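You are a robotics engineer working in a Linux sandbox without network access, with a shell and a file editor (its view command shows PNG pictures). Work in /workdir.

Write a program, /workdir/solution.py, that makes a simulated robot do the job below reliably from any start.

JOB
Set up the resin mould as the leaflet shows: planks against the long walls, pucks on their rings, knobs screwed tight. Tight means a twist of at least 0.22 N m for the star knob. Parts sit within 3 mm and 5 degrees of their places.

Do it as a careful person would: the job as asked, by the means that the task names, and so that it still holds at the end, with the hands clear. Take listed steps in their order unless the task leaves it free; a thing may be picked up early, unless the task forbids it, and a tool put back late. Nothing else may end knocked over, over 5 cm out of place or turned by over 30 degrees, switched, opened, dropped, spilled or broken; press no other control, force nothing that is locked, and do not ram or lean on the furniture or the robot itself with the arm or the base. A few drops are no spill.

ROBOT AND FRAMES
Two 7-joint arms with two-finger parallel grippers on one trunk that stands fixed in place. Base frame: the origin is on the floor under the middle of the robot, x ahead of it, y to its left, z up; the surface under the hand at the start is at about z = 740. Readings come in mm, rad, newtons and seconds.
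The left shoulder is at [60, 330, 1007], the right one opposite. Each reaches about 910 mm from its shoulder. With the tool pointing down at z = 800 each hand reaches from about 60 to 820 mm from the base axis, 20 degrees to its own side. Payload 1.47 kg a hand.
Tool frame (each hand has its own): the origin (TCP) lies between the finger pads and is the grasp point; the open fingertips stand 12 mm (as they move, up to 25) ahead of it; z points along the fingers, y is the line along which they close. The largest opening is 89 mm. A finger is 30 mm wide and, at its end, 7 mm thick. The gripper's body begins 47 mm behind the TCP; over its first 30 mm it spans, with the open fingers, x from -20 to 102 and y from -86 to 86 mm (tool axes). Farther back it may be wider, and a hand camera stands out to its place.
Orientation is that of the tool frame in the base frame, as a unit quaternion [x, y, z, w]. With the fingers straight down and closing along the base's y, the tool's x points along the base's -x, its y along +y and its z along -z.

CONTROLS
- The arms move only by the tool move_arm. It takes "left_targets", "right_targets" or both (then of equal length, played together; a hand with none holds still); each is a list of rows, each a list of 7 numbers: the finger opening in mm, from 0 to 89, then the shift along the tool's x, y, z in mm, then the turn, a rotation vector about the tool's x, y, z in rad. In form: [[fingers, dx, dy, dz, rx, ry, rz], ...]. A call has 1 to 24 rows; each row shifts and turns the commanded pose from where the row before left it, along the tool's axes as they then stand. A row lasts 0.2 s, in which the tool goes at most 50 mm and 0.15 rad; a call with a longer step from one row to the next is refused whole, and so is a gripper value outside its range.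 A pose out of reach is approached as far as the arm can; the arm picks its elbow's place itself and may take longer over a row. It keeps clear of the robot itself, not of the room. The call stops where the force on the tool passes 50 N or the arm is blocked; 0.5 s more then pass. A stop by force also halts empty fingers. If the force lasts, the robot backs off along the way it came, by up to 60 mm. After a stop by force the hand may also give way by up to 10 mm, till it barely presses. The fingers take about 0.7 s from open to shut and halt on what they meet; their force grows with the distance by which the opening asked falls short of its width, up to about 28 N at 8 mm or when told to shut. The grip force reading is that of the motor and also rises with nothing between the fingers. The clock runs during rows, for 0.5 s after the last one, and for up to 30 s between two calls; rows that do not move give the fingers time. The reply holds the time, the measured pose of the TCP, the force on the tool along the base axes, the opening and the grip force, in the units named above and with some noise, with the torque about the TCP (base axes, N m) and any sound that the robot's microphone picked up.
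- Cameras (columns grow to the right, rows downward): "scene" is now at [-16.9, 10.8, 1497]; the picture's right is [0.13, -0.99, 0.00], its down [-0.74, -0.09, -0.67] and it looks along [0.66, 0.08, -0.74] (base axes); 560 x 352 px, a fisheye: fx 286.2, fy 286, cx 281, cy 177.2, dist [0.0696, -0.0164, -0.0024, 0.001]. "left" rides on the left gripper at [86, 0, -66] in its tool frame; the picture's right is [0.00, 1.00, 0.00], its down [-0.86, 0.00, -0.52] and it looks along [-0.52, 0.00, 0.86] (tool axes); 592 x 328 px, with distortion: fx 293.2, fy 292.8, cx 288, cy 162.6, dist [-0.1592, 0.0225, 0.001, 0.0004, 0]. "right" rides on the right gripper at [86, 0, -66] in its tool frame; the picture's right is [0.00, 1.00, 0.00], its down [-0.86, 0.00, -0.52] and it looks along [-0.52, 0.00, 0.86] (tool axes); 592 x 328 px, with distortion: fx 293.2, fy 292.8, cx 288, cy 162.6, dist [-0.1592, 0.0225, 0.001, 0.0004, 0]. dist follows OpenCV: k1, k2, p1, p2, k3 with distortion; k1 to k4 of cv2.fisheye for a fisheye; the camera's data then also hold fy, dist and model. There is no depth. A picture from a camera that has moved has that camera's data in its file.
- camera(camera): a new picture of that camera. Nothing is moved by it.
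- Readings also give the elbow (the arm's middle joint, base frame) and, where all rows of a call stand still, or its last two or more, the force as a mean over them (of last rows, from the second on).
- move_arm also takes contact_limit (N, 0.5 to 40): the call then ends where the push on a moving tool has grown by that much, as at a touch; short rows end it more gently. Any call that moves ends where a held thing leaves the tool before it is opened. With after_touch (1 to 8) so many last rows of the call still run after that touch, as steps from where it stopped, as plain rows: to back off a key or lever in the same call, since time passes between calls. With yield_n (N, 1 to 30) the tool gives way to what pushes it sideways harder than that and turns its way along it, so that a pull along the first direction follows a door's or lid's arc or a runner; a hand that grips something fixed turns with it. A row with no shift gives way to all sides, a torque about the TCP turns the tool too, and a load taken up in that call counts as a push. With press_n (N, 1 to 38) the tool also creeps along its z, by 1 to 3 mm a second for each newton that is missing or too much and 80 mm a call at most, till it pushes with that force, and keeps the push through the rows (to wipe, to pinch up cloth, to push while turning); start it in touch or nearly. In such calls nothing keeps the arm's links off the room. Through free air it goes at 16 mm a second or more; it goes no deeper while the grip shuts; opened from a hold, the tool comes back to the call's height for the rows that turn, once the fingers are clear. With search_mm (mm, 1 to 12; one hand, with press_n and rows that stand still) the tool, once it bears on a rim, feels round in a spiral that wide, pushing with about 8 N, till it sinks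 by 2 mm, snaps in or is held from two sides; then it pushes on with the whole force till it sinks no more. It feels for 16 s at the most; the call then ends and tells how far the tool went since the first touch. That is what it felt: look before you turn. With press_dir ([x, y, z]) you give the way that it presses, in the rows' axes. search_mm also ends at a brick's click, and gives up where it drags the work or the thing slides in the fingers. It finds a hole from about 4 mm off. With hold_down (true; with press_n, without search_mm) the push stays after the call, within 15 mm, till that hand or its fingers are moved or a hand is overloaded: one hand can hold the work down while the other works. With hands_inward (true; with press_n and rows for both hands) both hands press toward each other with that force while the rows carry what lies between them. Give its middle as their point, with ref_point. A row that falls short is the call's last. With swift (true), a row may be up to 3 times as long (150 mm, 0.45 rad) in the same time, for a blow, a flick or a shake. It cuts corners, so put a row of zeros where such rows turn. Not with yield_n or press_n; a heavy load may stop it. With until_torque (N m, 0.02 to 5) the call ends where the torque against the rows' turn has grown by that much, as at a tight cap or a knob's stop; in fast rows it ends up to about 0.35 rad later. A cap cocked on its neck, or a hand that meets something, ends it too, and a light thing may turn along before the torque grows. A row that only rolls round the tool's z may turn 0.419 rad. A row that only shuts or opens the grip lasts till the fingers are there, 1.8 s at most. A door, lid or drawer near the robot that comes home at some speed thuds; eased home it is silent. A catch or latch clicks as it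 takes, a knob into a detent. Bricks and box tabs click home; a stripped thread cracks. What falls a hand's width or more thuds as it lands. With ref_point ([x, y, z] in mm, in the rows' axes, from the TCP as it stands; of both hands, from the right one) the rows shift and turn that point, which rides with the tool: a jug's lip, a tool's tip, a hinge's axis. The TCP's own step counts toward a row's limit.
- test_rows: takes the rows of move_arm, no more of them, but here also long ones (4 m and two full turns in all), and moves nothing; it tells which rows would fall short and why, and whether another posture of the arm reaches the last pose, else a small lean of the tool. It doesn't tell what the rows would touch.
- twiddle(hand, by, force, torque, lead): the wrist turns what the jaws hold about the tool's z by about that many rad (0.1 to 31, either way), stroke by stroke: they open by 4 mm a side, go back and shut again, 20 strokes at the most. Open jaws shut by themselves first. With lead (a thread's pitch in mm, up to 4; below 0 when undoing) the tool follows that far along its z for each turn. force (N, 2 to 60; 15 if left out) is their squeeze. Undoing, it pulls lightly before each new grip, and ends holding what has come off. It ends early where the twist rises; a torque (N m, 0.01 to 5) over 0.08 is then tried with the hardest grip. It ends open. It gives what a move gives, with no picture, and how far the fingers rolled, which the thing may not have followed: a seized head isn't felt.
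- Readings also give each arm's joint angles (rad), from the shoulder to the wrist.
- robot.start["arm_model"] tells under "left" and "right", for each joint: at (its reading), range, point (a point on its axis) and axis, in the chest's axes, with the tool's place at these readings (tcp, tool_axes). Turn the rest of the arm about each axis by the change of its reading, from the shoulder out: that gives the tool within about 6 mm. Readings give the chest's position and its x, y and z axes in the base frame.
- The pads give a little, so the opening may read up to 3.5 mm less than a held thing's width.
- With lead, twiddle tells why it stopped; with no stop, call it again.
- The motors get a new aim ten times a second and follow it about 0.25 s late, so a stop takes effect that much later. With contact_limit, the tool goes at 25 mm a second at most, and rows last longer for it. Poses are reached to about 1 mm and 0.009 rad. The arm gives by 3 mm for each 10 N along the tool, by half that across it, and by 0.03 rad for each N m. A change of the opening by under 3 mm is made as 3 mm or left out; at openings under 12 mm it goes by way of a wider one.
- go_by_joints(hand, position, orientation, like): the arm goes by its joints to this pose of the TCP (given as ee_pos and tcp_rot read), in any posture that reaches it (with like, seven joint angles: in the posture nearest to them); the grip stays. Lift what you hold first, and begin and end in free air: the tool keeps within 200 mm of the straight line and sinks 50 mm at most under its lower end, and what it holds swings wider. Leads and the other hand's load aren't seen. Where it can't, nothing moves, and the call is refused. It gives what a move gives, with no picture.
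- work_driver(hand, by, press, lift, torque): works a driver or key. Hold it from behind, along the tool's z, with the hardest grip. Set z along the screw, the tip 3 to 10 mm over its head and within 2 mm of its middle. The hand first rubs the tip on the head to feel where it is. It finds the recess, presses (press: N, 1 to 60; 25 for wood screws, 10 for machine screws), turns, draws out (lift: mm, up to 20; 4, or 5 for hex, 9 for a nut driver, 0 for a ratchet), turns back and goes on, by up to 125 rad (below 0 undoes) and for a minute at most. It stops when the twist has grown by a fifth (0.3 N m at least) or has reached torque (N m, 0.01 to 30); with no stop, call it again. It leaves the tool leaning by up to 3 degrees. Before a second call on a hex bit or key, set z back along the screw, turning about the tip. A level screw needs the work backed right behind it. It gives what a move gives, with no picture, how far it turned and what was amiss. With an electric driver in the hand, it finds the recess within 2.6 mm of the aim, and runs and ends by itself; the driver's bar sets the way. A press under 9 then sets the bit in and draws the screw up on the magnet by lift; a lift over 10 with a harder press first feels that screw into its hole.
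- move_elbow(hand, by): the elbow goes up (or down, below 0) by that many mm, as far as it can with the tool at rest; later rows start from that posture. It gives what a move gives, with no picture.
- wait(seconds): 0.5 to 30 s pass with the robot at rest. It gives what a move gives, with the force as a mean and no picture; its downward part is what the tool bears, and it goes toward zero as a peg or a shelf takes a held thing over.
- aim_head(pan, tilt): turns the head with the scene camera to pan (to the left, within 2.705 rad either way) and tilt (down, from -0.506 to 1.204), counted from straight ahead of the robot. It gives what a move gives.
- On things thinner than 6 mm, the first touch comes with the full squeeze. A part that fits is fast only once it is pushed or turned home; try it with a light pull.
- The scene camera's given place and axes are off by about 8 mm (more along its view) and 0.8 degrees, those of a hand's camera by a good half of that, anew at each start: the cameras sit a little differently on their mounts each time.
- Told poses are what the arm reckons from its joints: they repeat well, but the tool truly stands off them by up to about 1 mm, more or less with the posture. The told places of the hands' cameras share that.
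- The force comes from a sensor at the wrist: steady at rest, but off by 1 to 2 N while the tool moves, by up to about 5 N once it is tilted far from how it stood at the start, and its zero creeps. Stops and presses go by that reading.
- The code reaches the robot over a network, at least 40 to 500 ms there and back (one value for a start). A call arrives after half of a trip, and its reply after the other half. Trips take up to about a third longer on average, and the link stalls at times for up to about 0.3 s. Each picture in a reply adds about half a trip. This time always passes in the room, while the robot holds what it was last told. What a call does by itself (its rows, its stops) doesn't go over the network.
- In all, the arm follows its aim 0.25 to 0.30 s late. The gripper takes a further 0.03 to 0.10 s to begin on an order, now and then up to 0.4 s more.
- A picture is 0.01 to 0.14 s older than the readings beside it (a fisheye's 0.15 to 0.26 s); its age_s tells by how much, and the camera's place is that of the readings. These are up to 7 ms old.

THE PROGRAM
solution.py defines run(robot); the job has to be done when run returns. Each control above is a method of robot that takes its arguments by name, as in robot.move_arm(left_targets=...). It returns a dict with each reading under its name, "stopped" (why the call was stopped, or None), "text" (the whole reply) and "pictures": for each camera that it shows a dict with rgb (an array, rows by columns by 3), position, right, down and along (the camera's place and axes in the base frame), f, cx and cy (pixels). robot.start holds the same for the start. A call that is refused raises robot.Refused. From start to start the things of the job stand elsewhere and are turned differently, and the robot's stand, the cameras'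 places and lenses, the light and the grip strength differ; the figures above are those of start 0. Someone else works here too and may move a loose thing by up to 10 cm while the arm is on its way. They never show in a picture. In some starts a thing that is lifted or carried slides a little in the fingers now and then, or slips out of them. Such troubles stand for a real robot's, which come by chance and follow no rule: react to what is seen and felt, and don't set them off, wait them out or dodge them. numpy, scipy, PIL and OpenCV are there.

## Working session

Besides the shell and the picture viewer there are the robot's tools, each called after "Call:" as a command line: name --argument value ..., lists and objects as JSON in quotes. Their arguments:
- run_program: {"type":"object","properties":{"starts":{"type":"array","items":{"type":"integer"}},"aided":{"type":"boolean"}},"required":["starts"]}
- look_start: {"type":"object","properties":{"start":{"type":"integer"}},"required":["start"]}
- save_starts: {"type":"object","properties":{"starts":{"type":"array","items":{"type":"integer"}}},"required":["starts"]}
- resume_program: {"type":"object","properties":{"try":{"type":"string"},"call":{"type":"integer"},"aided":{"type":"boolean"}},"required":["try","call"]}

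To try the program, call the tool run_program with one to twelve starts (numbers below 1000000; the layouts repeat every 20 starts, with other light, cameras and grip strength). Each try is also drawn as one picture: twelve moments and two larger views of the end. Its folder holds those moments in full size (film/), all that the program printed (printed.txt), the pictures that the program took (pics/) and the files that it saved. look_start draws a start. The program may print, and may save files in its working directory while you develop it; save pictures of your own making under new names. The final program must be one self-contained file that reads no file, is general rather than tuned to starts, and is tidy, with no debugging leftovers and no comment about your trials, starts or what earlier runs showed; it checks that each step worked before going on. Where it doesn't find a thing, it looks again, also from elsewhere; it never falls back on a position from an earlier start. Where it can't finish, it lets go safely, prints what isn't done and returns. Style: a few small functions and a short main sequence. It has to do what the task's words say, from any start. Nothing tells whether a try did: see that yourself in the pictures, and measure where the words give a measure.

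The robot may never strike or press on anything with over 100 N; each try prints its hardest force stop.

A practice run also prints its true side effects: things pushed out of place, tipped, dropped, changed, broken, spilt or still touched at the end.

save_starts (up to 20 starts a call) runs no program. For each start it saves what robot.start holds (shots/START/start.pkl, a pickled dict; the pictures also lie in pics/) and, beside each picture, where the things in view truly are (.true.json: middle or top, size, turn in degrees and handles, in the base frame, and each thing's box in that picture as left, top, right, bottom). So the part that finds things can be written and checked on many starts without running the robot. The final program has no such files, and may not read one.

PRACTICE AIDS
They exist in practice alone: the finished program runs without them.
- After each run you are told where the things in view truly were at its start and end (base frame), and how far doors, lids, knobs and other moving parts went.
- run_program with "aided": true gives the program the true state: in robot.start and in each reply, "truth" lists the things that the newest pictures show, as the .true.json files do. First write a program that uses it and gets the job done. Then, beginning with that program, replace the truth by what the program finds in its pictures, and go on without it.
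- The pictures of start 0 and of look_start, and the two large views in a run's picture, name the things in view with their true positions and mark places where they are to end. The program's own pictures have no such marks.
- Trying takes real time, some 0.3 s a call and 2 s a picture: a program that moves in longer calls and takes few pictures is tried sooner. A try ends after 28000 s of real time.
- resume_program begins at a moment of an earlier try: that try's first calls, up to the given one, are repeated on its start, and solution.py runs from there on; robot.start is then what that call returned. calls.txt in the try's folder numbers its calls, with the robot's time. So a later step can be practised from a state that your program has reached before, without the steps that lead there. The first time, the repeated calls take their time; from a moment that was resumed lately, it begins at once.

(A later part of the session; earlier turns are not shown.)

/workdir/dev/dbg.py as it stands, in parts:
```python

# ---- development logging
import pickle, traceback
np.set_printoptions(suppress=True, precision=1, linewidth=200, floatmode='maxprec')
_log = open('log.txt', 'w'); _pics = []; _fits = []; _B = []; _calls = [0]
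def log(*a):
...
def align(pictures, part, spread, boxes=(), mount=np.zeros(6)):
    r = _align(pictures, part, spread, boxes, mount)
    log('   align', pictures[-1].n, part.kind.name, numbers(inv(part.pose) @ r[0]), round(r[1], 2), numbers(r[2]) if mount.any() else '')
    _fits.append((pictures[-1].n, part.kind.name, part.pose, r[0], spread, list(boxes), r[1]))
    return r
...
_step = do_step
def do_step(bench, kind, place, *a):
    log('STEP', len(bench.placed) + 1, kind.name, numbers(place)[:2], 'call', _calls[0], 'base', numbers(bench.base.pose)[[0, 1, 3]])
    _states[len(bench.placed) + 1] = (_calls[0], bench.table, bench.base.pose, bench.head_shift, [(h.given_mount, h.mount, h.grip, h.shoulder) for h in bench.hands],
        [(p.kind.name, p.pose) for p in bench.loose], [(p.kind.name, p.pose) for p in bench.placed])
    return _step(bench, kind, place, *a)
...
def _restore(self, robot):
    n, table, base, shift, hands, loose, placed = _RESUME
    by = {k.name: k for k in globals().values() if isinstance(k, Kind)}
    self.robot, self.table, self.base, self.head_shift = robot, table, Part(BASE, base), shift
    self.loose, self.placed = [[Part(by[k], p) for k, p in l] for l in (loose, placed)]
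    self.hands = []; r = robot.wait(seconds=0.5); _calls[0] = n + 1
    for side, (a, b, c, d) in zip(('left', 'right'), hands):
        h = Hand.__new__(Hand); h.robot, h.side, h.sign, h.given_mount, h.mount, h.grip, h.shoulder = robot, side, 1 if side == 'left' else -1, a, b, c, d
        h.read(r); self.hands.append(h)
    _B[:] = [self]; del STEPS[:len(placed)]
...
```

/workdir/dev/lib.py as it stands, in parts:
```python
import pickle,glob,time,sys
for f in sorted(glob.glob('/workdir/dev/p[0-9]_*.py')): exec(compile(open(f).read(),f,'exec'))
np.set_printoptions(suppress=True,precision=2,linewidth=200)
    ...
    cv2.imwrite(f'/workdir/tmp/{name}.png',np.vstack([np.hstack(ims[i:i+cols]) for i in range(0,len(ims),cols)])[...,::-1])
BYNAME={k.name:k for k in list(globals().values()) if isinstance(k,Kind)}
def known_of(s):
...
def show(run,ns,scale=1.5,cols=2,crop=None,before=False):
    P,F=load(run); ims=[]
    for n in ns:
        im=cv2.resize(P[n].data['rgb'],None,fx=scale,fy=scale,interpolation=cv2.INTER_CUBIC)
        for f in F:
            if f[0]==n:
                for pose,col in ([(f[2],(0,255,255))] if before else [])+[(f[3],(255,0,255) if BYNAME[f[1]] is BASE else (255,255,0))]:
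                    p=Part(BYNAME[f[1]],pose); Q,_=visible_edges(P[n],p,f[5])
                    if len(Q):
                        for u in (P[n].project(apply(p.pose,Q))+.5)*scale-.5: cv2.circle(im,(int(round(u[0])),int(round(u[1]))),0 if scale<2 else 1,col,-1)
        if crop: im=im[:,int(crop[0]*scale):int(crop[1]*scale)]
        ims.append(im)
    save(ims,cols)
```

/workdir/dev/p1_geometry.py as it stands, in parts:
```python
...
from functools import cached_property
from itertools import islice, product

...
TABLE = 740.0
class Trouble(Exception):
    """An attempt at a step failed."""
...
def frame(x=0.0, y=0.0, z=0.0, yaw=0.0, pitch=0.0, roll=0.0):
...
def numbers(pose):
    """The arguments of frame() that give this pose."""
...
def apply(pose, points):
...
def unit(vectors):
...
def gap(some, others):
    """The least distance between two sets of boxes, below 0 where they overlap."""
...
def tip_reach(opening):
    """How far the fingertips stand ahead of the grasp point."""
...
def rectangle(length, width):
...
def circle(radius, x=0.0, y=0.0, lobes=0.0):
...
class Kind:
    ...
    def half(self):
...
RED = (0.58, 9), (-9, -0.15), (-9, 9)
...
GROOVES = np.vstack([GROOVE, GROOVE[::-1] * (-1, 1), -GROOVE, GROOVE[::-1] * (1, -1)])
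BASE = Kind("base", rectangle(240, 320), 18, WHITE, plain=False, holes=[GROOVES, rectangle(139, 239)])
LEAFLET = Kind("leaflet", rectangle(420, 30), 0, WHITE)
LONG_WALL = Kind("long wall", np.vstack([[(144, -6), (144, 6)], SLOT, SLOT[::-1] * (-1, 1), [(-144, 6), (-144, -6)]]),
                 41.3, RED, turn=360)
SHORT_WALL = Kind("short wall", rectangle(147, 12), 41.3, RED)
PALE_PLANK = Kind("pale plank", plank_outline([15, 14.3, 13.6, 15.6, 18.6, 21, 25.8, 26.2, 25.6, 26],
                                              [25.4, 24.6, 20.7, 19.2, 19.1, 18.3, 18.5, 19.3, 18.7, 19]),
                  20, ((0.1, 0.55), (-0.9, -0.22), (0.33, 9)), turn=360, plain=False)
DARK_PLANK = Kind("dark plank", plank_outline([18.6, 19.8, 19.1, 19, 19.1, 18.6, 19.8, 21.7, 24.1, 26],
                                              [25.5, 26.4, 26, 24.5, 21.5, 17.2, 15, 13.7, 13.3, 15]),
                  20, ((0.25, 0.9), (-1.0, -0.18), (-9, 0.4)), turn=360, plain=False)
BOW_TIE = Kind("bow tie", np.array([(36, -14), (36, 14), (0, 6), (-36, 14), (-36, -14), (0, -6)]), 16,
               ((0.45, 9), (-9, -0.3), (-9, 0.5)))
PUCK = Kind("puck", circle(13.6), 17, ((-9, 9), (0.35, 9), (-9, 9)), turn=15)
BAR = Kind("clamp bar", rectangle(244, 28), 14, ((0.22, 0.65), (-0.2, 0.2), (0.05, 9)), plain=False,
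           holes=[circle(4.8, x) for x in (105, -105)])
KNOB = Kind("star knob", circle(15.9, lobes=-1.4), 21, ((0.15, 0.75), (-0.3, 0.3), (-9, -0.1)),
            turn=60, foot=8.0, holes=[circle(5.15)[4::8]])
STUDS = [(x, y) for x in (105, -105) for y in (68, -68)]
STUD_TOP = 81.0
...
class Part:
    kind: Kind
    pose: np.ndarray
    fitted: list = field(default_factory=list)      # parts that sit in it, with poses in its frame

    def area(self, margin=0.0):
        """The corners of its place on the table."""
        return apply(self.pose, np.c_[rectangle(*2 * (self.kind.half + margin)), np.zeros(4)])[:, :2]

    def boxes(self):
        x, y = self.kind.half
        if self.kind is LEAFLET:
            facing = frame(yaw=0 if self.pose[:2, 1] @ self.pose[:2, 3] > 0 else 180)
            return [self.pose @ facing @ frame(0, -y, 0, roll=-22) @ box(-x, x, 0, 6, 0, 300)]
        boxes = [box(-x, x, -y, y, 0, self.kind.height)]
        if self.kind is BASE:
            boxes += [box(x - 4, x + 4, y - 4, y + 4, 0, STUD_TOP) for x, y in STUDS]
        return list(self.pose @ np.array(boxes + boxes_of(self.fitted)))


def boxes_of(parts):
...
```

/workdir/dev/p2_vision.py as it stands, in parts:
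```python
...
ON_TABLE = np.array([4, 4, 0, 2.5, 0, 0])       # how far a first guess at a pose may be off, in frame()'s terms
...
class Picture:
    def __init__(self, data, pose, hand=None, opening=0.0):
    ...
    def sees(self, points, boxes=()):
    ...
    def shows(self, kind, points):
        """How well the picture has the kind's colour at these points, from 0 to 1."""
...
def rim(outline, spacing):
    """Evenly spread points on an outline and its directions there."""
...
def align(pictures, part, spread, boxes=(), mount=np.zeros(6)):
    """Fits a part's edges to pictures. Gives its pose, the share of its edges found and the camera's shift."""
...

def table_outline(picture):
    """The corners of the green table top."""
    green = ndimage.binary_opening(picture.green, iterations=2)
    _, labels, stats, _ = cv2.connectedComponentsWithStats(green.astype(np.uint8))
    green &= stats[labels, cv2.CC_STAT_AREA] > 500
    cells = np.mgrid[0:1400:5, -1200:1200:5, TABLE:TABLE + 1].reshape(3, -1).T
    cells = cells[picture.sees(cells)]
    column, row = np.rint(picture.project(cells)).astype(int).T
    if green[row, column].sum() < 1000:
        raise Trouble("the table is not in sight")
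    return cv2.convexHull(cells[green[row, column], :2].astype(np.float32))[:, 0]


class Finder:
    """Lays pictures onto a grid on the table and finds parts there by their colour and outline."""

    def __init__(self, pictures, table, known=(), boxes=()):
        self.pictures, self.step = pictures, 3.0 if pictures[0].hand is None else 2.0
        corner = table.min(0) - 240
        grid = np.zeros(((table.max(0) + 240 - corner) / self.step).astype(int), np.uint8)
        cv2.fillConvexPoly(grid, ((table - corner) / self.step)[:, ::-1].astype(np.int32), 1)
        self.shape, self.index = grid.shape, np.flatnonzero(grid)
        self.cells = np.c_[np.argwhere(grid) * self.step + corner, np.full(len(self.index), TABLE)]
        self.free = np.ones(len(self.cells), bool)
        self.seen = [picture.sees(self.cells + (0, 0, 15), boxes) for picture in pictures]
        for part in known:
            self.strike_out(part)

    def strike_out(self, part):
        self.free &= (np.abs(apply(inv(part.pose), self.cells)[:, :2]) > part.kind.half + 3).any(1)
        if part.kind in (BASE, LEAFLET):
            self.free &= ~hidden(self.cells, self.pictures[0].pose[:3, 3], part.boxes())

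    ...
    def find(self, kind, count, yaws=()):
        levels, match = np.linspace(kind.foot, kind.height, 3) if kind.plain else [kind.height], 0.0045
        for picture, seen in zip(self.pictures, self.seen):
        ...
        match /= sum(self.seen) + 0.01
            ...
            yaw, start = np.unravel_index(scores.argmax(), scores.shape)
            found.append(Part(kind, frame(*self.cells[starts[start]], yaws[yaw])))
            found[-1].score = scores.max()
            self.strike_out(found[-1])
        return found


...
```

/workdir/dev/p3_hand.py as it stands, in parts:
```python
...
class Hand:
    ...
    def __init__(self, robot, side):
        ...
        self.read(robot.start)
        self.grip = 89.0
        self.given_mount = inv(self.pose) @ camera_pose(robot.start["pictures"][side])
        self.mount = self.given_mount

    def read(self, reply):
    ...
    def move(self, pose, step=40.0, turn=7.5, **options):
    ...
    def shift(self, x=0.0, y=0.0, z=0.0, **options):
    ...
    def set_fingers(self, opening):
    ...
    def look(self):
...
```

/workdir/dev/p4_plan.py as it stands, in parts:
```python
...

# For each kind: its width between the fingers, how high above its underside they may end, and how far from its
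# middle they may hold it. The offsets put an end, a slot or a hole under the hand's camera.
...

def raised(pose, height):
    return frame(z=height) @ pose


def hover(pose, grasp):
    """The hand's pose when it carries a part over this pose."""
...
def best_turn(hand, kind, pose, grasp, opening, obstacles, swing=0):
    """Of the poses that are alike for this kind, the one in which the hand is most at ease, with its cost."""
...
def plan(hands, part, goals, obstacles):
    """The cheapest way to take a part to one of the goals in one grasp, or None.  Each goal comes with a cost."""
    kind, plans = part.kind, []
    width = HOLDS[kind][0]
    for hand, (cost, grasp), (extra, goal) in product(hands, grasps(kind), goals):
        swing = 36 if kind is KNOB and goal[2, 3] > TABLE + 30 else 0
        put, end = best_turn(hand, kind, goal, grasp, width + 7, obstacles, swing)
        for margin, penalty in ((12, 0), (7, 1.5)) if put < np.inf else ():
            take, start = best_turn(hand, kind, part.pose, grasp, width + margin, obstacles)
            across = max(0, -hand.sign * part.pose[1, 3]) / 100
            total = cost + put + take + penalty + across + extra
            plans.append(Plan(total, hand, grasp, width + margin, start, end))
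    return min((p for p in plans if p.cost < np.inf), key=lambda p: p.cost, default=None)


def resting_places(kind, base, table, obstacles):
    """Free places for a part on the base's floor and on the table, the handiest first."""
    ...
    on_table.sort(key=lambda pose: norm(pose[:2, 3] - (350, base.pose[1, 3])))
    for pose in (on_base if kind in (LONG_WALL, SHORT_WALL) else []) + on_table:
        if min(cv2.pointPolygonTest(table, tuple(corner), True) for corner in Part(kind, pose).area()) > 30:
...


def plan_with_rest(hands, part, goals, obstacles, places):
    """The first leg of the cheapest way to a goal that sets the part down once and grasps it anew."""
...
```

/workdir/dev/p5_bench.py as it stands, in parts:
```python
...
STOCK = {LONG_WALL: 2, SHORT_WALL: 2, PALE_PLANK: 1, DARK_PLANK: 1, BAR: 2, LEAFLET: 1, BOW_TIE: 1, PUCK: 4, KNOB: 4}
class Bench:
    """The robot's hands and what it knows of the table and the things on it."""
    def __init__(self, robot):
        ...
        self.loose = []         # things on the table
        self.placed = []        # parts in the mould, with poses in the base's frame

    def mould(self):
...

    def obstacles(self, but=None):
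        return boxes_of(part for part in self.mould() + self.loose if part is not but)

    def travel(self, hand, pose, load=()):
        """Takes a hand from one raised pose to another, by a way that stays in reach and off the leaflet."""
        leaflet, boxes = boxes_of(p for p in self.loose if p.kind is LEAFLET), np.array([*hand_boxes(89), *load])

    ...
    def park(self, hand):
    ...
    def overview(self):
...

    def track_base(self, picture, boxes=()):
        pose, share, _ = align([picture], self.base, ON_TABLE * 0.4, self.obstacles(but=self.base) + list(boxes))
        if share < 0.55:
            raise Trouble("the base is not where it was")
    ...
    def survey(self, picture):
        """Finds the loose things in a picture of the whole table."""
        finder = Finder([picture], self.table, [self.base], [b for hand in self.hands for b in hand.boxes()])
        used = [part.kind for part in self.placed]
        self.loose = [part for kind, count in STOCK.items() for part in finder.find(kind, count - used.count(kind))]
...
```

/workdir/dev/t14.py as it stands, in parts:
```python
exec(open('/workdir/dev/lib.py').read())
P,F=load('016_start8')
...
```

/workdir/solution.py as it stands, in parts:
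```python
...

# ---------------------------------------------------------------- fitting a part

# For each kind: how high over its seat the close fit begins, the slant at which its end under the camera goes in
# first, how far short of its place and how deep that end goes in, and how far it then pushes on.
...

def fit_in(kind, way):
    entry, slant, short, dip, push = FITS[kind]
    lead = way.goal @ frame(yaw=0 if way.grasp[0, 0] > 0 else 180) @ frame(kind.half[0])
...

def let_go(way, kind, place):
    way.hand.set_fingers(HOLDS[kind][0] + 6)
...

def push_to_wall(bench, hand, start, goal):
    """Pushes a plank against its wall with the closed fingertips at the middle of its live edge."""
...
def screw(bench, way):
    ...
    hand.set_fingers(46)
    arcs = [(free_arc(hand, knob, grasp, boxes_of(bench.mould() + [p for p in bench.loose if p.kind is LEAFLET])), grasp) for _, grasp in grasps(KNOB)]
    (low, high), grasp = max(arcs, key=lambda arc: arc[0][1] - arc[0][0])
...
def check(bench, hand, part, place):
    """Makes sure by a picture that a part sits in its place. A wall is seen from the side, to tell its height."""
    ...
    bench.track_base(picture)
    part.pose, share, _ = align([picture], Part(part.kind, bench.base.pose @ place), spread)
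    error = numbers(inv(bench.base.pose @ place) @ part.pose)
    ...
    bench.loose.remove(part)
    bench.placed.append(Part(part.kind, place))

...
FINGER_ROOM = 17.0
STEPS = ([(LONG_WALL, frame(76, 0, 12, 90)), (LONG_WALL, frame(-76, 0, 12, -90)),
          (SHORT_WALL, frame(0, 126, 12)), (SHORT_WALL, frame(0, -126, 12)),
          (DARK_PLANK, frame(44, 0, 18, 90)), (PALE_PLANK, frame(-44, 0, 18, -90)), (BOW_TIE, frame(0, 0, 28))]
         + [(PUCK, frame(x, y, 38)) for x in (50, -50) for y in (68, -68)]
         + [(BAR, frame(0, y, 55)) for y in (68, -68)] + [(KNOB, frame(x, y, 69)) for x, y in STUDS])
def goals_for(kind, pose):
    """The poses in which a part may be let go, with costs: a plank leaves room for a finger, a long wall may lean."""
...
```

```bash
cd /workdir; python3 - <<'E'
def sub(f,a,b,n=1):
    s=open(f).read(); assert a in s,(f,a); open(f,'w').write(s.replace(a,b,n))
def between(f,a,b,new):
    s=open(f).read(); i=s.index(a); j=s.index(b,i) if b else len(s); open(f,'w').write(s[:i]+new+s[j:])
g='dev/p1_geometry.py'
sub(g,'''PUCK = Kind("puck", circle(13.6), 17, ((-9, 9), (0.35, 9), (-9, 9)), turn=15)''','''PUCK = Kind("puck", circle(13.3), 17, ((-9, 9), (0.35, 9), (-9, 9)), turn=15, foot=0.8)''')
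sub(g,'''(0.33, 9)), turn=360, plain=False)''','''(0.33, 9)), turn=360, plain=False, holes=RINGS)''')
sub(g,'''(-9, 0.4)), turn=360, plain=False)''','''(-9, 0.4)), turn=360, plain=False, holes=RINGS)''')
sub(g,'''BASE = Kind(''','''RINGS = [circle(14.5, x, -6) for x in (68, -68)]
BASE = Kind(''')
sub(g,'''STUDS = [''','''FALLEN = {wall: [Kind("lying " + wall.name, rectangle(2 * wall.half[0], 41.5), 11.5, RED)]
          for wall in (LONG_WALL, SHORT_WALL)}
STUDS = [''')
sub(g,'''    def area(self, margin=0.0):''','''    def is_a(self, kind):
        return self.kind is kind or self.kind in FALLEN.get(kind, [])

    def area(self, margin=0.0):''')
v='dev/p2_vision.py'
sub(v,'''def table_outline(picture):''','''def colour_fit(pictures, part, boxes):
    """How much better the pictures show a part's colour on its top than around it, 1 at best."""
    points, directions = rim(part.kind.outline, 4.0)
    means = []
    for offset, z, hiding in (-3, part.kind.height, boxes), (5, 0, boxes + part.boxes()):
        probes = apply(part.pose, np.c_[points + offset * directions[:, ::-1] * (1, -1), np.full(len(points), z)])
        shown = np.concatenate([picture.shows(part.kind, probes[picture.sees(probes, hiding)]) for picture in pictures])
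        means.append(shown.sum() / (len(shown) + 1))
    return means[0] - means[1]


def refine(pictures, part, boxes):
    """Fits a resting part to pictures, either way round. Gives it anew, with a score for the fit."""
    spread = ON_TABLE * (1.3, 1.3, 0, max(1, 150 / part.kind.half[0]), 0, 0)
    fits = [align(pictures, Part(part.kind, part.pose @ frame(yaw=turn)), spread, boxes)
            for turn in ((0, 180) if part.kind.turn == 360 else (0,))]
    pose, share, _ = max(fits, key=lambda fit: fit[1])
    return Part(part.kind, pose, score=(share + colour_fit(pictures, Part(part.kind, pose), boxes)) / 2)


def table_outline(picture):''')
sub(v,'''            found.append(Part(kind, frame(*self.cells[starts[start]], yaws[yaw])))
            found[-1].score = scores.max()
''','''            found.append(Part(kind, frame(*self.cells[starts[start]], yaws[yaw]), score=scores.max()))
''')
sub(g,'''    fitted: list = field''','''    score: float = 1.0                              # how well the pictures showed it
    fitted: list = field''')
sub(v,'def __init__(self, pictures, table, known=(), boxes=()):','def __init__(self, pictures, area, known=(), boxes=(), level=TABLE):')
sub(v,'''        corner = table.min(0) - 240
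        grid = np.zeros(((table.max(0) + 240 - corner) / self.step).astype(int), np.uint8)
        cv2.fillConvexPoly(grid, ((table - corner)''','''        corner = area.min(0) - 240
        grid = np.zeros(((area.max(0) + 240 - corner) / self.step).astype(int), np.uint8)
        cv2.fillConvexPoly(grid, ((area - corner)''')
sub(v,'np.full(len(self.index), TABLE)]','np.full(len(self.index), level)]')
sub(v,'''        if part.kind in (BASE, LEAFLET):
''','''        if part.kind in (BASE, LEAFLET) and self.pictures[0].hand is None:
''')
h='dev/p3_hand.py'
sub(h,'''        self.grip = 89.0
''','''        self.grip, self.way = 89.0, None        # the opening asked for, and the plan for the part that it holds
''')
p='dev/p4_plan.py'
between(p,'# For each kind: its width','def raised','''# For each kind: how high above its underside the fingers may end, and how far from its middle they may hold it.
HOLDS = {LONG_WALL: ((14, 24), (0, 45, 92)), SHORT_WALL: ((12, 22), (8, 25)), PALE_PLANK: ((3,), (0,)),
         DARK_PLANK: ((3,), (0,)), BOW_TIE: ((2.5,), (0,)), PUCK: ((2.5,), (0,)), BAR: ((2,), (32,)),
         KNOB: ((6,), (0,)), FALLEN[LONG_WALL][0]: ((2,), (-30, -55)), FALLEN[SHORT_WALL][0]: ((2,), (-45,))}
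TILTS = 0, 10, 20, 30, 40
CARRY = 97.0                # the height over the table at which a carried part clears the studs


@dataclass
class Plan:
    cost: float
    hand: Hand
    part: Part
    grasp: np.ndarray       # the hand's pose in the part's frame
    opening: float
    start: np.ndarray       # the part's pose before and after, in the turn that suits the grasp
    goal: np.ndarray
    final: bool = True


def width(kind):
    return {BOW_TIE: 19, PUCK: 28, KNOB: 32}.get(kind, 2 * kind.half[1])


def grasps(kind):
    """Poses of the hand on a part, each with a cost; a tilted hand reaches farther."""
    floors, offsets = HOLDS[kind]
    for flip, floor, offset, tilt in product((0, 180) if kind.turn == 360 else (0,), floors, offsets, TILTS):
        middle, angle = (floor + kind.height) / 2, np.radians(tilt)
        to_tip = (middle - floor - 15 * np.sin(angle)) / np.cos(angle)
        grasp = frame(yaw=flip) @ frame(offset, 0, middle, pitch=-tilt) @ frame(z=tip_reach(width(kind)) - to_tip)
        if to_tip > -3:
            yield tilt / 10 + 0.5 * floors.index(floor) + 2 * offsets.index(offset), grasp


''')
sub(p,'''    width = HOLDS[kind][0]
    for hand''','''    for hand''')
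sub(p,'grasp, width + 7, obstacles, swing)','grasp, width(kind) + 7, obstacles, swing)')
sub(p,'grasp, width + margin, obstacles)','grasp, width(kind) + margin, obstacles)')
sub(p,'Plan(total, hand, grasp, width + margin, start, end)','Plan(total, hand, part, grasp, width(kind) + margin, start, end)')
b='dev/p5_bench.py'
between(b,'        self.placed = []','    def travel','''
    def obstacles(self, but=None):
        return boxes_of(part for part in [self.base] + self.loose if part is not but)

''')
sub(b,'''    def track_base(self, picture, boxes=()):
        pose, share, _ = align([picture], self.base, ON_TABLE * 0.4, self.obstacles(but=self.base) + list(boxes))
''','''    def track_base(self, picture):
        pose, share, _ = align([picture], self.base, ON_TABLE * 0.4, self.obstacles())
''')
sub(b,'used = [part.kind for part in self.placed]','used = [part.kind for part in self.base.fitted]')
E
cat > dev/p6_steps.py <<'E'


# ---------------------------------------------------------------- taking a part

HELD, SLID = np.array([0.8, 0.4, 0.3, 0.3, 0.2, 0.3]), np.array([1.5, 0.5, 3.5, 0.4, 2, 0.5])


def identify(bench, pictures, part, kind):
    """Finds a part again near its place, upright or fallen over."""
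    others, boxes = [other for other in bench.loose if other is not part], bench.obstacles(but=part)
    fits = [refine(pictures, part, boxes)]
    if fits[0].score < 0.8:
        for posture in [kind] + FALLEN.get(kind, []):
            finder = Finder(pictures, part.area(60), others, boxes, part.pose[2, 3])
            fits += [refine(pictures, found, boxes) for found in finder.find(posture, 1)]
    best = max(fits, key=lambda fit: fit.score)
    log("identify", [(fit.kind.name, round(float(fit.score), 2)) for fit in fits])
    if best.score < 0.55:
        raise Trouble(f"the {kind.name} is not where it was seen")
    part.kind, part.pose = best.kind, best.pose


def look_at(bench, hand, part, kind, above):
    """Measures a part and its neighbours from above it; a long part also from over one of its ends."""
    along = unit(above[:3, 0] * (1, 1, 0))
    ends = [frame(*shift * along) @ above for shift in (-130, 75) if part.kind.half[0] > 100]
    pictures = []
    for pose in sorted(ends, key=hand.slack)[-1:] + [above]:
        bench.travel(hand, pose)
        pictures.append(hand.look())
    for other in bench.loose:
        if other is not part and other.kind is not LEAFLET and gap(other.boxes(), part.boxes()) < 40:
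            fit = refine(pictures, other, bench.obstacles(but=other))
            other.pose = fit.pose if fit.score > 0.6 else other.pose
    identify(bench, pictures, part, kind)


def choose_way(bench, part, goals):
    obstacles = bench.obstacles(but=part)
    places = resting_places(part.kind, bench.base, bench.table, obstacles)
    if part.kind not in STOCK:
        way = plan(bench.hands, part, [(0, raised(part.pose, 60))], obstacles)
    else:
        way = plan(bench.hands, part, goals, obstacles) or plan_with_rest(bench.hands, part, goals, obstacles, places)
    if not way:
        raise Trouble(f"no way to take the {part.kind.name} to its place")
    return way


def approach(bench, part, kind, goals):
    """Closes in on a part, looking at it until the plan holds."""
    way = choose_way(bench, part, goals)
    for _ in range(4):
        hand, above = way.hand, hover(way.start, way.grasp)
        bench.park(bench.other(hand))
        hand.grip = way.opening
        look_at(bench, hand, part, kind, above)
        way = choose_way(bench, part, goals)
        if way.hand is hand and np.abs(numbers(inv(above) @ hover(way.start, way.grasp))).max() < 32:
            return way
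    raise Trouble(f"the {kind.name} keeps changing its place")


def close_on(way):
    """Goes the last bit to a part with care and grasps it."""
    hand, kind = way.hand, way.part.kind
    if hand.move(way.start @ way.grasp, step=5, contact_limit=4):
        raise Trouble(f"the fingers met something on their way to the {kind.name}")
    hand.set_fingers(0)
    if not -5 < hand.opening - width(kind) < 2.5:
        raise Trouble(f"the fingers missed the {kind.name}")
    x, _, z, _, pitch, _ = numbers(inv(way.start @ way.grasp) @ hand.pose)
    way.grasp, hand.way = way.grasp @ frame(x, 0, z, pitch=pitch), way


def pick_up(way):
    hand = way.hand
    hand.grip = way.opening
    hand.move(hover(way.start, way.grasp))
    hand.move(raised(way.start, way.part.kind.height + 8) @ way.grasp)
    close_on(way)
    if hand.move(hover(way.start, way.grasp), step=20):
        raise Trouble(f"the {way.part.kind.name} slipped out")


def measure_grasp(way):
    """Looks how a part sits in the fingers: as it was grasped, unless the picture shows that it has slid."""
    picture, part = way.hand.look(), way.part
    held = picture.hand @ inv(way.grasp)
    pose, share, _ = align([picture], Part(part.kind, held), HELD)
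    slid_pose, slid_share, _ = align([picture], Part(part.kind, raised(held, -4)), SLID)
    if max(share, slid_share) < 0.5:
        raise Trouble(f"the {part.kind.name} is not in the fingers as it should be")
    part.pose = slid_pose if slid_share > share + 0.17 else pose
    way.grasp = inv(part.pose) @ picture.hand
    return picture


def carry(bench, way, pose):
    bench.travel(way.hand, pose, Part(way.part.kind, inv(way.grasp)).boxes())


def let_go(way):
    way.hand.way = None
    way.hand.set_fingers(way.hand.opening + 6.5)
    way.hand.move(hover(way.goal, way.grasp), step=20)


def set_down(bench, way):
    carry(bench, way, hover(way.goal, way.grasp))
    way.hand.move(raised(way.goal, 20) @ way.grasp, step=20)
    way.hand.move(raised(way.goal, -4) @ way.grasp, step=2.5, contact_limit=2.5)
    way.part.pose = way.goal
    let_go(way)


def put_aside(bench, way):
    """Sets a held part down where it came from, or else on a free place on the table."""
    hand, kind, obstacles = way.hand, way.part.kind, bench.obstacles(but=way.part)
    home = [way.start] if way.start[2, 3] < TABLE + 20 and gap(Part(kind, raised(way.start, 1)).boxes(), obstacles) > 0 else []
    for place in chain(home, resting_places(kind, bench.base, bench.table, obstacles, False)):
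        cost, way.goal = best_turn(hand, kind, place, way.grasp, width(kind) + 7, obstacles)
        if cost < np.inf:
            return set_down(bench, way)
    raise Trouble(f"no place is free for the {kind.name}")


def stand_up(bench, way, kind):
    """Hands a lying wall over to the other hand, which sets it down upright."""
    giver, taker = way.hand, bench.other(way.hand)
    upright = frame(z=6, roll=90 * giver.sign) @ frame(z=-21)
    x, _, _, _, pitch, _ = numbers(way.grasp)
    grasp = frame(x + 90, 0, 38)
    middle = frame(440, 0, TABLE + 130, roll=-45 * giver.sign) @ frame(-x - 45, 0, -6)
    carry(bench, way, middle @ way.grasp)
    measure_grasp(way)
    second = Plan(0, taker, Part(kind, way.part.pose @ upright), grasp, 34, way.part.pose @ upright, None)
    taker.grip = second.opening
    bench.travel(taker, second.start @ frame(z=150) @ grasp)
    taker.move(second.start @ frame(z=40) @ grasp, step=20)
    close_on(second)
    giver.way = None
    giver.set_fingers(width(way.part.kind) + 12)
    giver.move(giver.pose @ frame(z=120), step=20)
    bench.park(giver)
    way.part.kind, second.part = kind, way.part
    put_aside(bench, second)
E
python3 - <<'E'
old=open('/workdir/runs/016_start8/solution.py').read()
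i=old.index('\n\n# ---------------------------------------------------------------- fitting a part'); j=old.index('\n\n# ---- development logging')
s=old[i:j]
a=s.index('def let_go'); b=s.index('def push_to_wall'); s=s[:a]+s[b:]
s=s.replace('def fit_in(kind, way):\n    entry','def fit_in(way):\n    kind = way.part.kind\n    entry')
s=s.replace('boxes_of(bench.mould() + [p for p in bench.loose if p.kind is LEAFLET])','bench.obstacles(but=way.part)')
s=s.replace('bench.placed.append(Part(part.kind, place))','bench.base.fitted.append(Part(part.kind, place))')
s=s.replace('align([picture], Part(part.kind, bench.base.pose @ place), spread)','align([picture], Part(part.kind, bench.base.pose @ place), spread, bench.obstacles(but=part))')
a=s.index('def do_step')
s=s[:a]+'''def choose_part(bench, kind, goals):
    def effort(part):
        way = plan(bench.hands, part, goals, bench.obstacles(but=part))
        return (way.cost if way else 1000 + norm(part.pose[:2, 3])) + 2000 * (part.score < 0.55)

    bench.survey(bench.overview())
    parts = [part for part in bench.loose if part.is_a(kind)]
    if not parts:
        raise Trouble(f"no {kind.name} is in sight")
    return min(parts, key=effort)


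def do_step(bench, kind, place):
    goals = goals_for(kind, bench.base.pose @ place)
    part = choose_part(bench, kind, goals)
    while True:
        way = approach(bench, part, kind, goals)
        pick_up(way)
        if part.kind is not kind:
            stand_up(bench, way, kind)
        elif not way.final:
            set_down(bench, way)
        else:
            break
    carry(bench, way, hover(way.goal, way.grasp))
    goal = inv(bench.base.pose) @ way.goal
    bench.track_base(measure_grasp(way))
    way.goal = bench.base.pose @ goal
    fit_in(way)
    if kind is KNOB:
        screw(bench, way)
    let_go(way)
    if kind in (PALE_PLANK, DARK_PLANK):
        push_to_wall(bench, way.hand, way.goal, way.goal @ frame(0, -FINGER_ROOM))
    check(bench, way.hand, part, place)


def free_hands(bench):
    """Lifts both hands clear, and sets down what they still hold."""
    for hand in sorted(bench.hands, key=lambda hand: bool(hand.way)):
        way = hand.way if hand.opening > 5 else None
        if not way and hand.opening > hand.grip + 3:
            hand.set_fingers(min(hand.opening + 7, 89))
        hand.way = None
        hand.shift(z=max(0, TABLE + CARRY + 40 - hand.pose[2, 3]), step=20)
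        if way:
            put_aside(bench, way)


def persist(bench, action, *arguments):
    """Tries a step till it works."""
    for tries_left in reversed(range(6)):
        try:
            return action(bench, *arguments)
        except Trouble as trouble:
            log("TROUBLE", trouble); print(len(bench.base.fitted) + 1, trouble)
            free_hands(bench)
            if not tries_left:
                raise


def run(robot):
    bench = Bench(robot)
    persist(bench, Bench.get_ready)
    for kind, place in STEPS:
        persist(bench, do_step, kind, place)
    bench.overview()
'''
open('/workdir/dev/p7_fit.py','w').write(s)
def sub(f,a,b,n=1):
    f='/workdir/dev/'+f; s=open(f).read(); assert a in s,(f,a); open(f,'w').write(s.replace(a,b,n))
sub('p1_geometry.py','import islice, product','import chain, islice, product')
sub('p4_plan.py','def resting_places(kind, base, table, obstacles):','def resting_places(kind, base, table, obstacles, in_base=True):')
sub('p4_plan.py','if kind in (LONG_WALL, SHORT_WALL) else','if in_base and kind in (LONG_WALL, SHORT_WALL) else')
sub('p5_bench.py','    def obstacles(self','''    def other(self, hand):
        return self.hands[hand is self.hands[0]]

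    def obstacles(self''')
s=open('/workdir/dev/dbg.py').read().replace('bench.placed','bench.base.fitted').replace('self.loose, self.placed =','self.loose, self.base.fitted =').replace("h.read(r);","h.way = None; h.read(r);")
s=s.replace("by = {k.name: k for k in globals().values() if isinstance(k, Kind)}","by = {k.name: k for k in list(HOLDS) + [LEAFLET]}")
s=s.replace("_fits.append((pictures[-1].n, part.kind.name, part.pose, r[0], spread, list(boxes), r[1]))","_fits.append((pictures[-1].n, part.kind.name, part.pose, r[0], spread, list(boxes), r[1], [(p.kind.name, p.pose) for p in part.fitted]))")
open('/workdir/dev/dbg.py','w').write(s)
s=open('/workdir/dev/lib.py').read().replace("if isinstance(k,Kind)}","+list(HOLDS) if isinstance(k,Kind)}").replace("p=Part(BYNAME[f[1]],pose);","p=Part(BYNAME[f[1]],pose,fitted=[Part(BYNAME[a],b) for a,b in (f[7] if len(f)>7 else [])]);")
open('/workdir/dev/lib.py','w').write(s)
E
dev/resume.sh 013_start0 2; tail -2 runs/013_start0/calls.txt
```

```text
1188 solution.py
resume at call 72
86 178.3 s wait
87 178.7 s camera
```

```bash
cd /workdir; ls; ls dev; wc -l dev/p*.py; cat dev/build.sh dev/resume.sh dev/lg.sh dev/dbg.py
```

```text
dev
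pics
runs
shots
solution.py
start0
tmp
base0.py
build.sh
dbg.py
lg.sh
lib.py
m1.py
m2.py
m3.py
m4.py
meas.py
p1_geometry.py
p2_vision.py
p3_hand.py
p4_plan.py
p5_bench.py
p6_steps.py
p7_fit.py
resume.sh
t1.py
t10.py
t11.py
t12.py
t13.py
t14.py
t2.py
t3.py
t4.py
t5.py
t6.py
t7.py
t8.py
t9.py
x_pic.pkl
x_tcp.pkl
  182 dev/p1_geometry.py
  250 dev/p2_vision.py
   96 dev/p3_hand.py
  100 dev/p4_plan.py
  101 dev/p5_bench.py
  147 dev/p6_steps.py
  241 dev/p7_fit.py
 1117 total
#!/bin/bash
cd /workdir; cat dev/p[0-9]_*.py > solution.py
for f in "$@"; do cat dev/$f.py >> solution.py; done
python3 -m pyflakes solution.py 2>/dev/null | grep -v redefinition; python3 -c "import ast;ast.parse(open('/workdir/solution.py').read())"; wc -l solution.py
#!/bin/bash
# usage: resume.sh run step
cd /workdir; dev/build.sh dbg
python3 - $1 $2 <<'P'
import pickle,sys,glob,base64
s=pickle.load(open(glob.glob(f'/workdir/runs/{sys.argv[1]}*/states.pkl')[0],'rb'))[int(sys.argv[2])]
open('/workdir/solution.py','a').write('import base64\n_RESUME = pickle.loads(base64.b64decode(%r))\n'%base64.b64encode(pickle.dumps(s)))
print('resume at call',s[0])
P
#!/bin/bash
# usage: lg.sh run step_from step_to
f=$(ls -d /workdir/runs/$1*/log.txt | head -1)
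awk -v a=$2 -v b=${3:-$2} '/^STEP/{n=$2} n>=a&&n<=b' $f | grep -v '^  File\|^    [ ~^a-z_]*(\|^ *[~^]' | sed 's/  */ /g; s/\[ /[/g; s/ \]/]/g; s/-0\. /0 /g; s/-0\.\]/0]/g; s/\. / /g; s/\.\]/]/g; s/stopped in row/STOP/' | cut -c1-170


# ---- development logging
import pickle, traceback
np.set_printoptions(suppress=True, precision=1, linewidth=200, floatmode='maxprec')
_log = open('log.txt', 'w'); _pics = []; _fits = []; _B = []; _calls = [0]
def log(*a):
    _log.write(' '.join(str(x) for x in a) + '\n'); _log.flush()
def _rel(p):
    return numbers(inv(_B[0].base.pose) @ p) if _B and _B[0].base else numbers(p)
_binit = Bench.__init__
def _bi(self, robot): _binit(self, robot); _B[:] = [self]
Bench.__init__ = _bi
_follow = Hand.follow
def _f(self, poses, grips=None, **o):
    r = _follow(self, poses, grips, **o); a, b = _rel(poses[-1]), _rel(self.pose); e = b - a; e[3] = wrap(e[3])
    log(' ', _calls[0], self.side[0], len(poses), a, 'err', e, 'F', self.force, 'T', (self.torque * 100).round(), 'w', self.opening, (r or '')[:25], self.joints if not o and norm(e[:3]) > 4 else '')
    return r
Hand.follow = _f
_pinit = Picture.__init__
def _pi(self, data, pose, hand=None, opening=0.0):
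    _pinit(self, data, pose, hand, opening); self.n = len(_pics); _pics.append([data, pose, hand, opening])
Picture.__init__ = _pi
_align = align
def align(pictures, part, spread, boxes=(), mount=np.zeros(6)):
    r = _align(pictures, part, spread, boxes, mount)
    log('   align', pictures[-1].n, part.kind.name, numbers(inv(part.pose) @ r[0]), round(r[1], 2), numbers(r[2]) if mount.any() else '')
    _fits.append((pictures[-1].n, part.kind.name, part.pose, r[0], spread, list(boxes), r[1], [(p.kind.name, p.pose) for p in part.fitted]))
    return r
_choose = choose_way
def choose_way(bench, part, goals):
    w = _choose(bench, part, goals)
    log('  way', w.hand.side, 'cost %.1f' % w.cost, 'grasp', numbers(w.grasp), 'goal', _rel(w.goal), 'slack %.0f %.0f' % (w.hand.slack(w.start @ w.grasp), w.hand.slack(w.goal @ w.grasp)), w.final)
    return w
_step = do_step
def do_step(bench, kind, place, *a):
    log('STEP', len(bench.base.fitted) + 1, kind.name, numbers(place)[:2], 'call', _calls[0], 'base', numbers(bench.base.pose)[[0, 1, 3]])
    _states[len(bench.base.fitted) + 1] = (_calls[0], bench.table, bench.base.pose, bench.head_shift, [(h.given_mount, h.mount, h.grip, h.shoulder) for h in bench.hands],
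        [(p.kind.name, p.pose) for p in bench.loose], [(p.kind.name, p.pose) for p in bench.base.fitted])
    return _step(bench, kind, place, *a)
_states = {}; _RESUME = None
def _restore(self, robot):
    n, table, base, shift, hands, loose, placed = _RESUME
    by = {k.name: k for k in list(HOLDS) + [LEAFLET]}
    self.robot, self.table, self.base, self.head_shift = robot, table, Part(BASE, base), shift
    self.loose, self.base.fitted = [[Part(by[k], p) for k, p in l] for l in (loose, placed)]
    self.hands = []; r = robot.wait(seconds=0.5); _calls[0] = n + 1
    for side, (a, b, c, d) in zip(('left', 'right'), hands):
        h = Hand.__new__(Hand); h.robot, h.side, h.sign, h.given_mount, h.mount, h.grip, h.shoulder = robot, side, 1 if side == 'left' else -1, a, b, c, d
        h.way = None; h.read(r); self.hands.append(h)
    _B[:] = [self]; del STEPS[:len(placed)]
class _Proxy:
    def __init__(s, r): s._r = r; s.start = r.start; s.Refused = r.Refused; s.last = r.start
    def __getattr__(s, k):
        f = getattr(s._r, k)
        def g(**kw):
            _calls[0] += 1; r = f(**kw)
            if 'time_s' in r: s.last = r
            if 'sound' in r or 'heard' in r.get('text', ''): log('   SOUND', r.get('sound'), [l for l in r['text'].split('\n') if 'sound' in l or 'heard' in l])
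            return r
        return g
_run = run
def run(robot):
    p = _Proxy(robot)
    if _RESUME: Bench.__init__ = _restore; Bench.get_ready = lambda s: None
    try: _run(p)
    except Exception as e:
        log(traceback.format_exc()); print('EXC', repr(e))
    finally:
        print('calls', _calls[0], 'time', p.last.get('time_s'))
        pickle.dump((_pics, _fits), open('pics.pkl', 'wb')); pickle.dump(_states, open('states.pkl', 'wb'))
```

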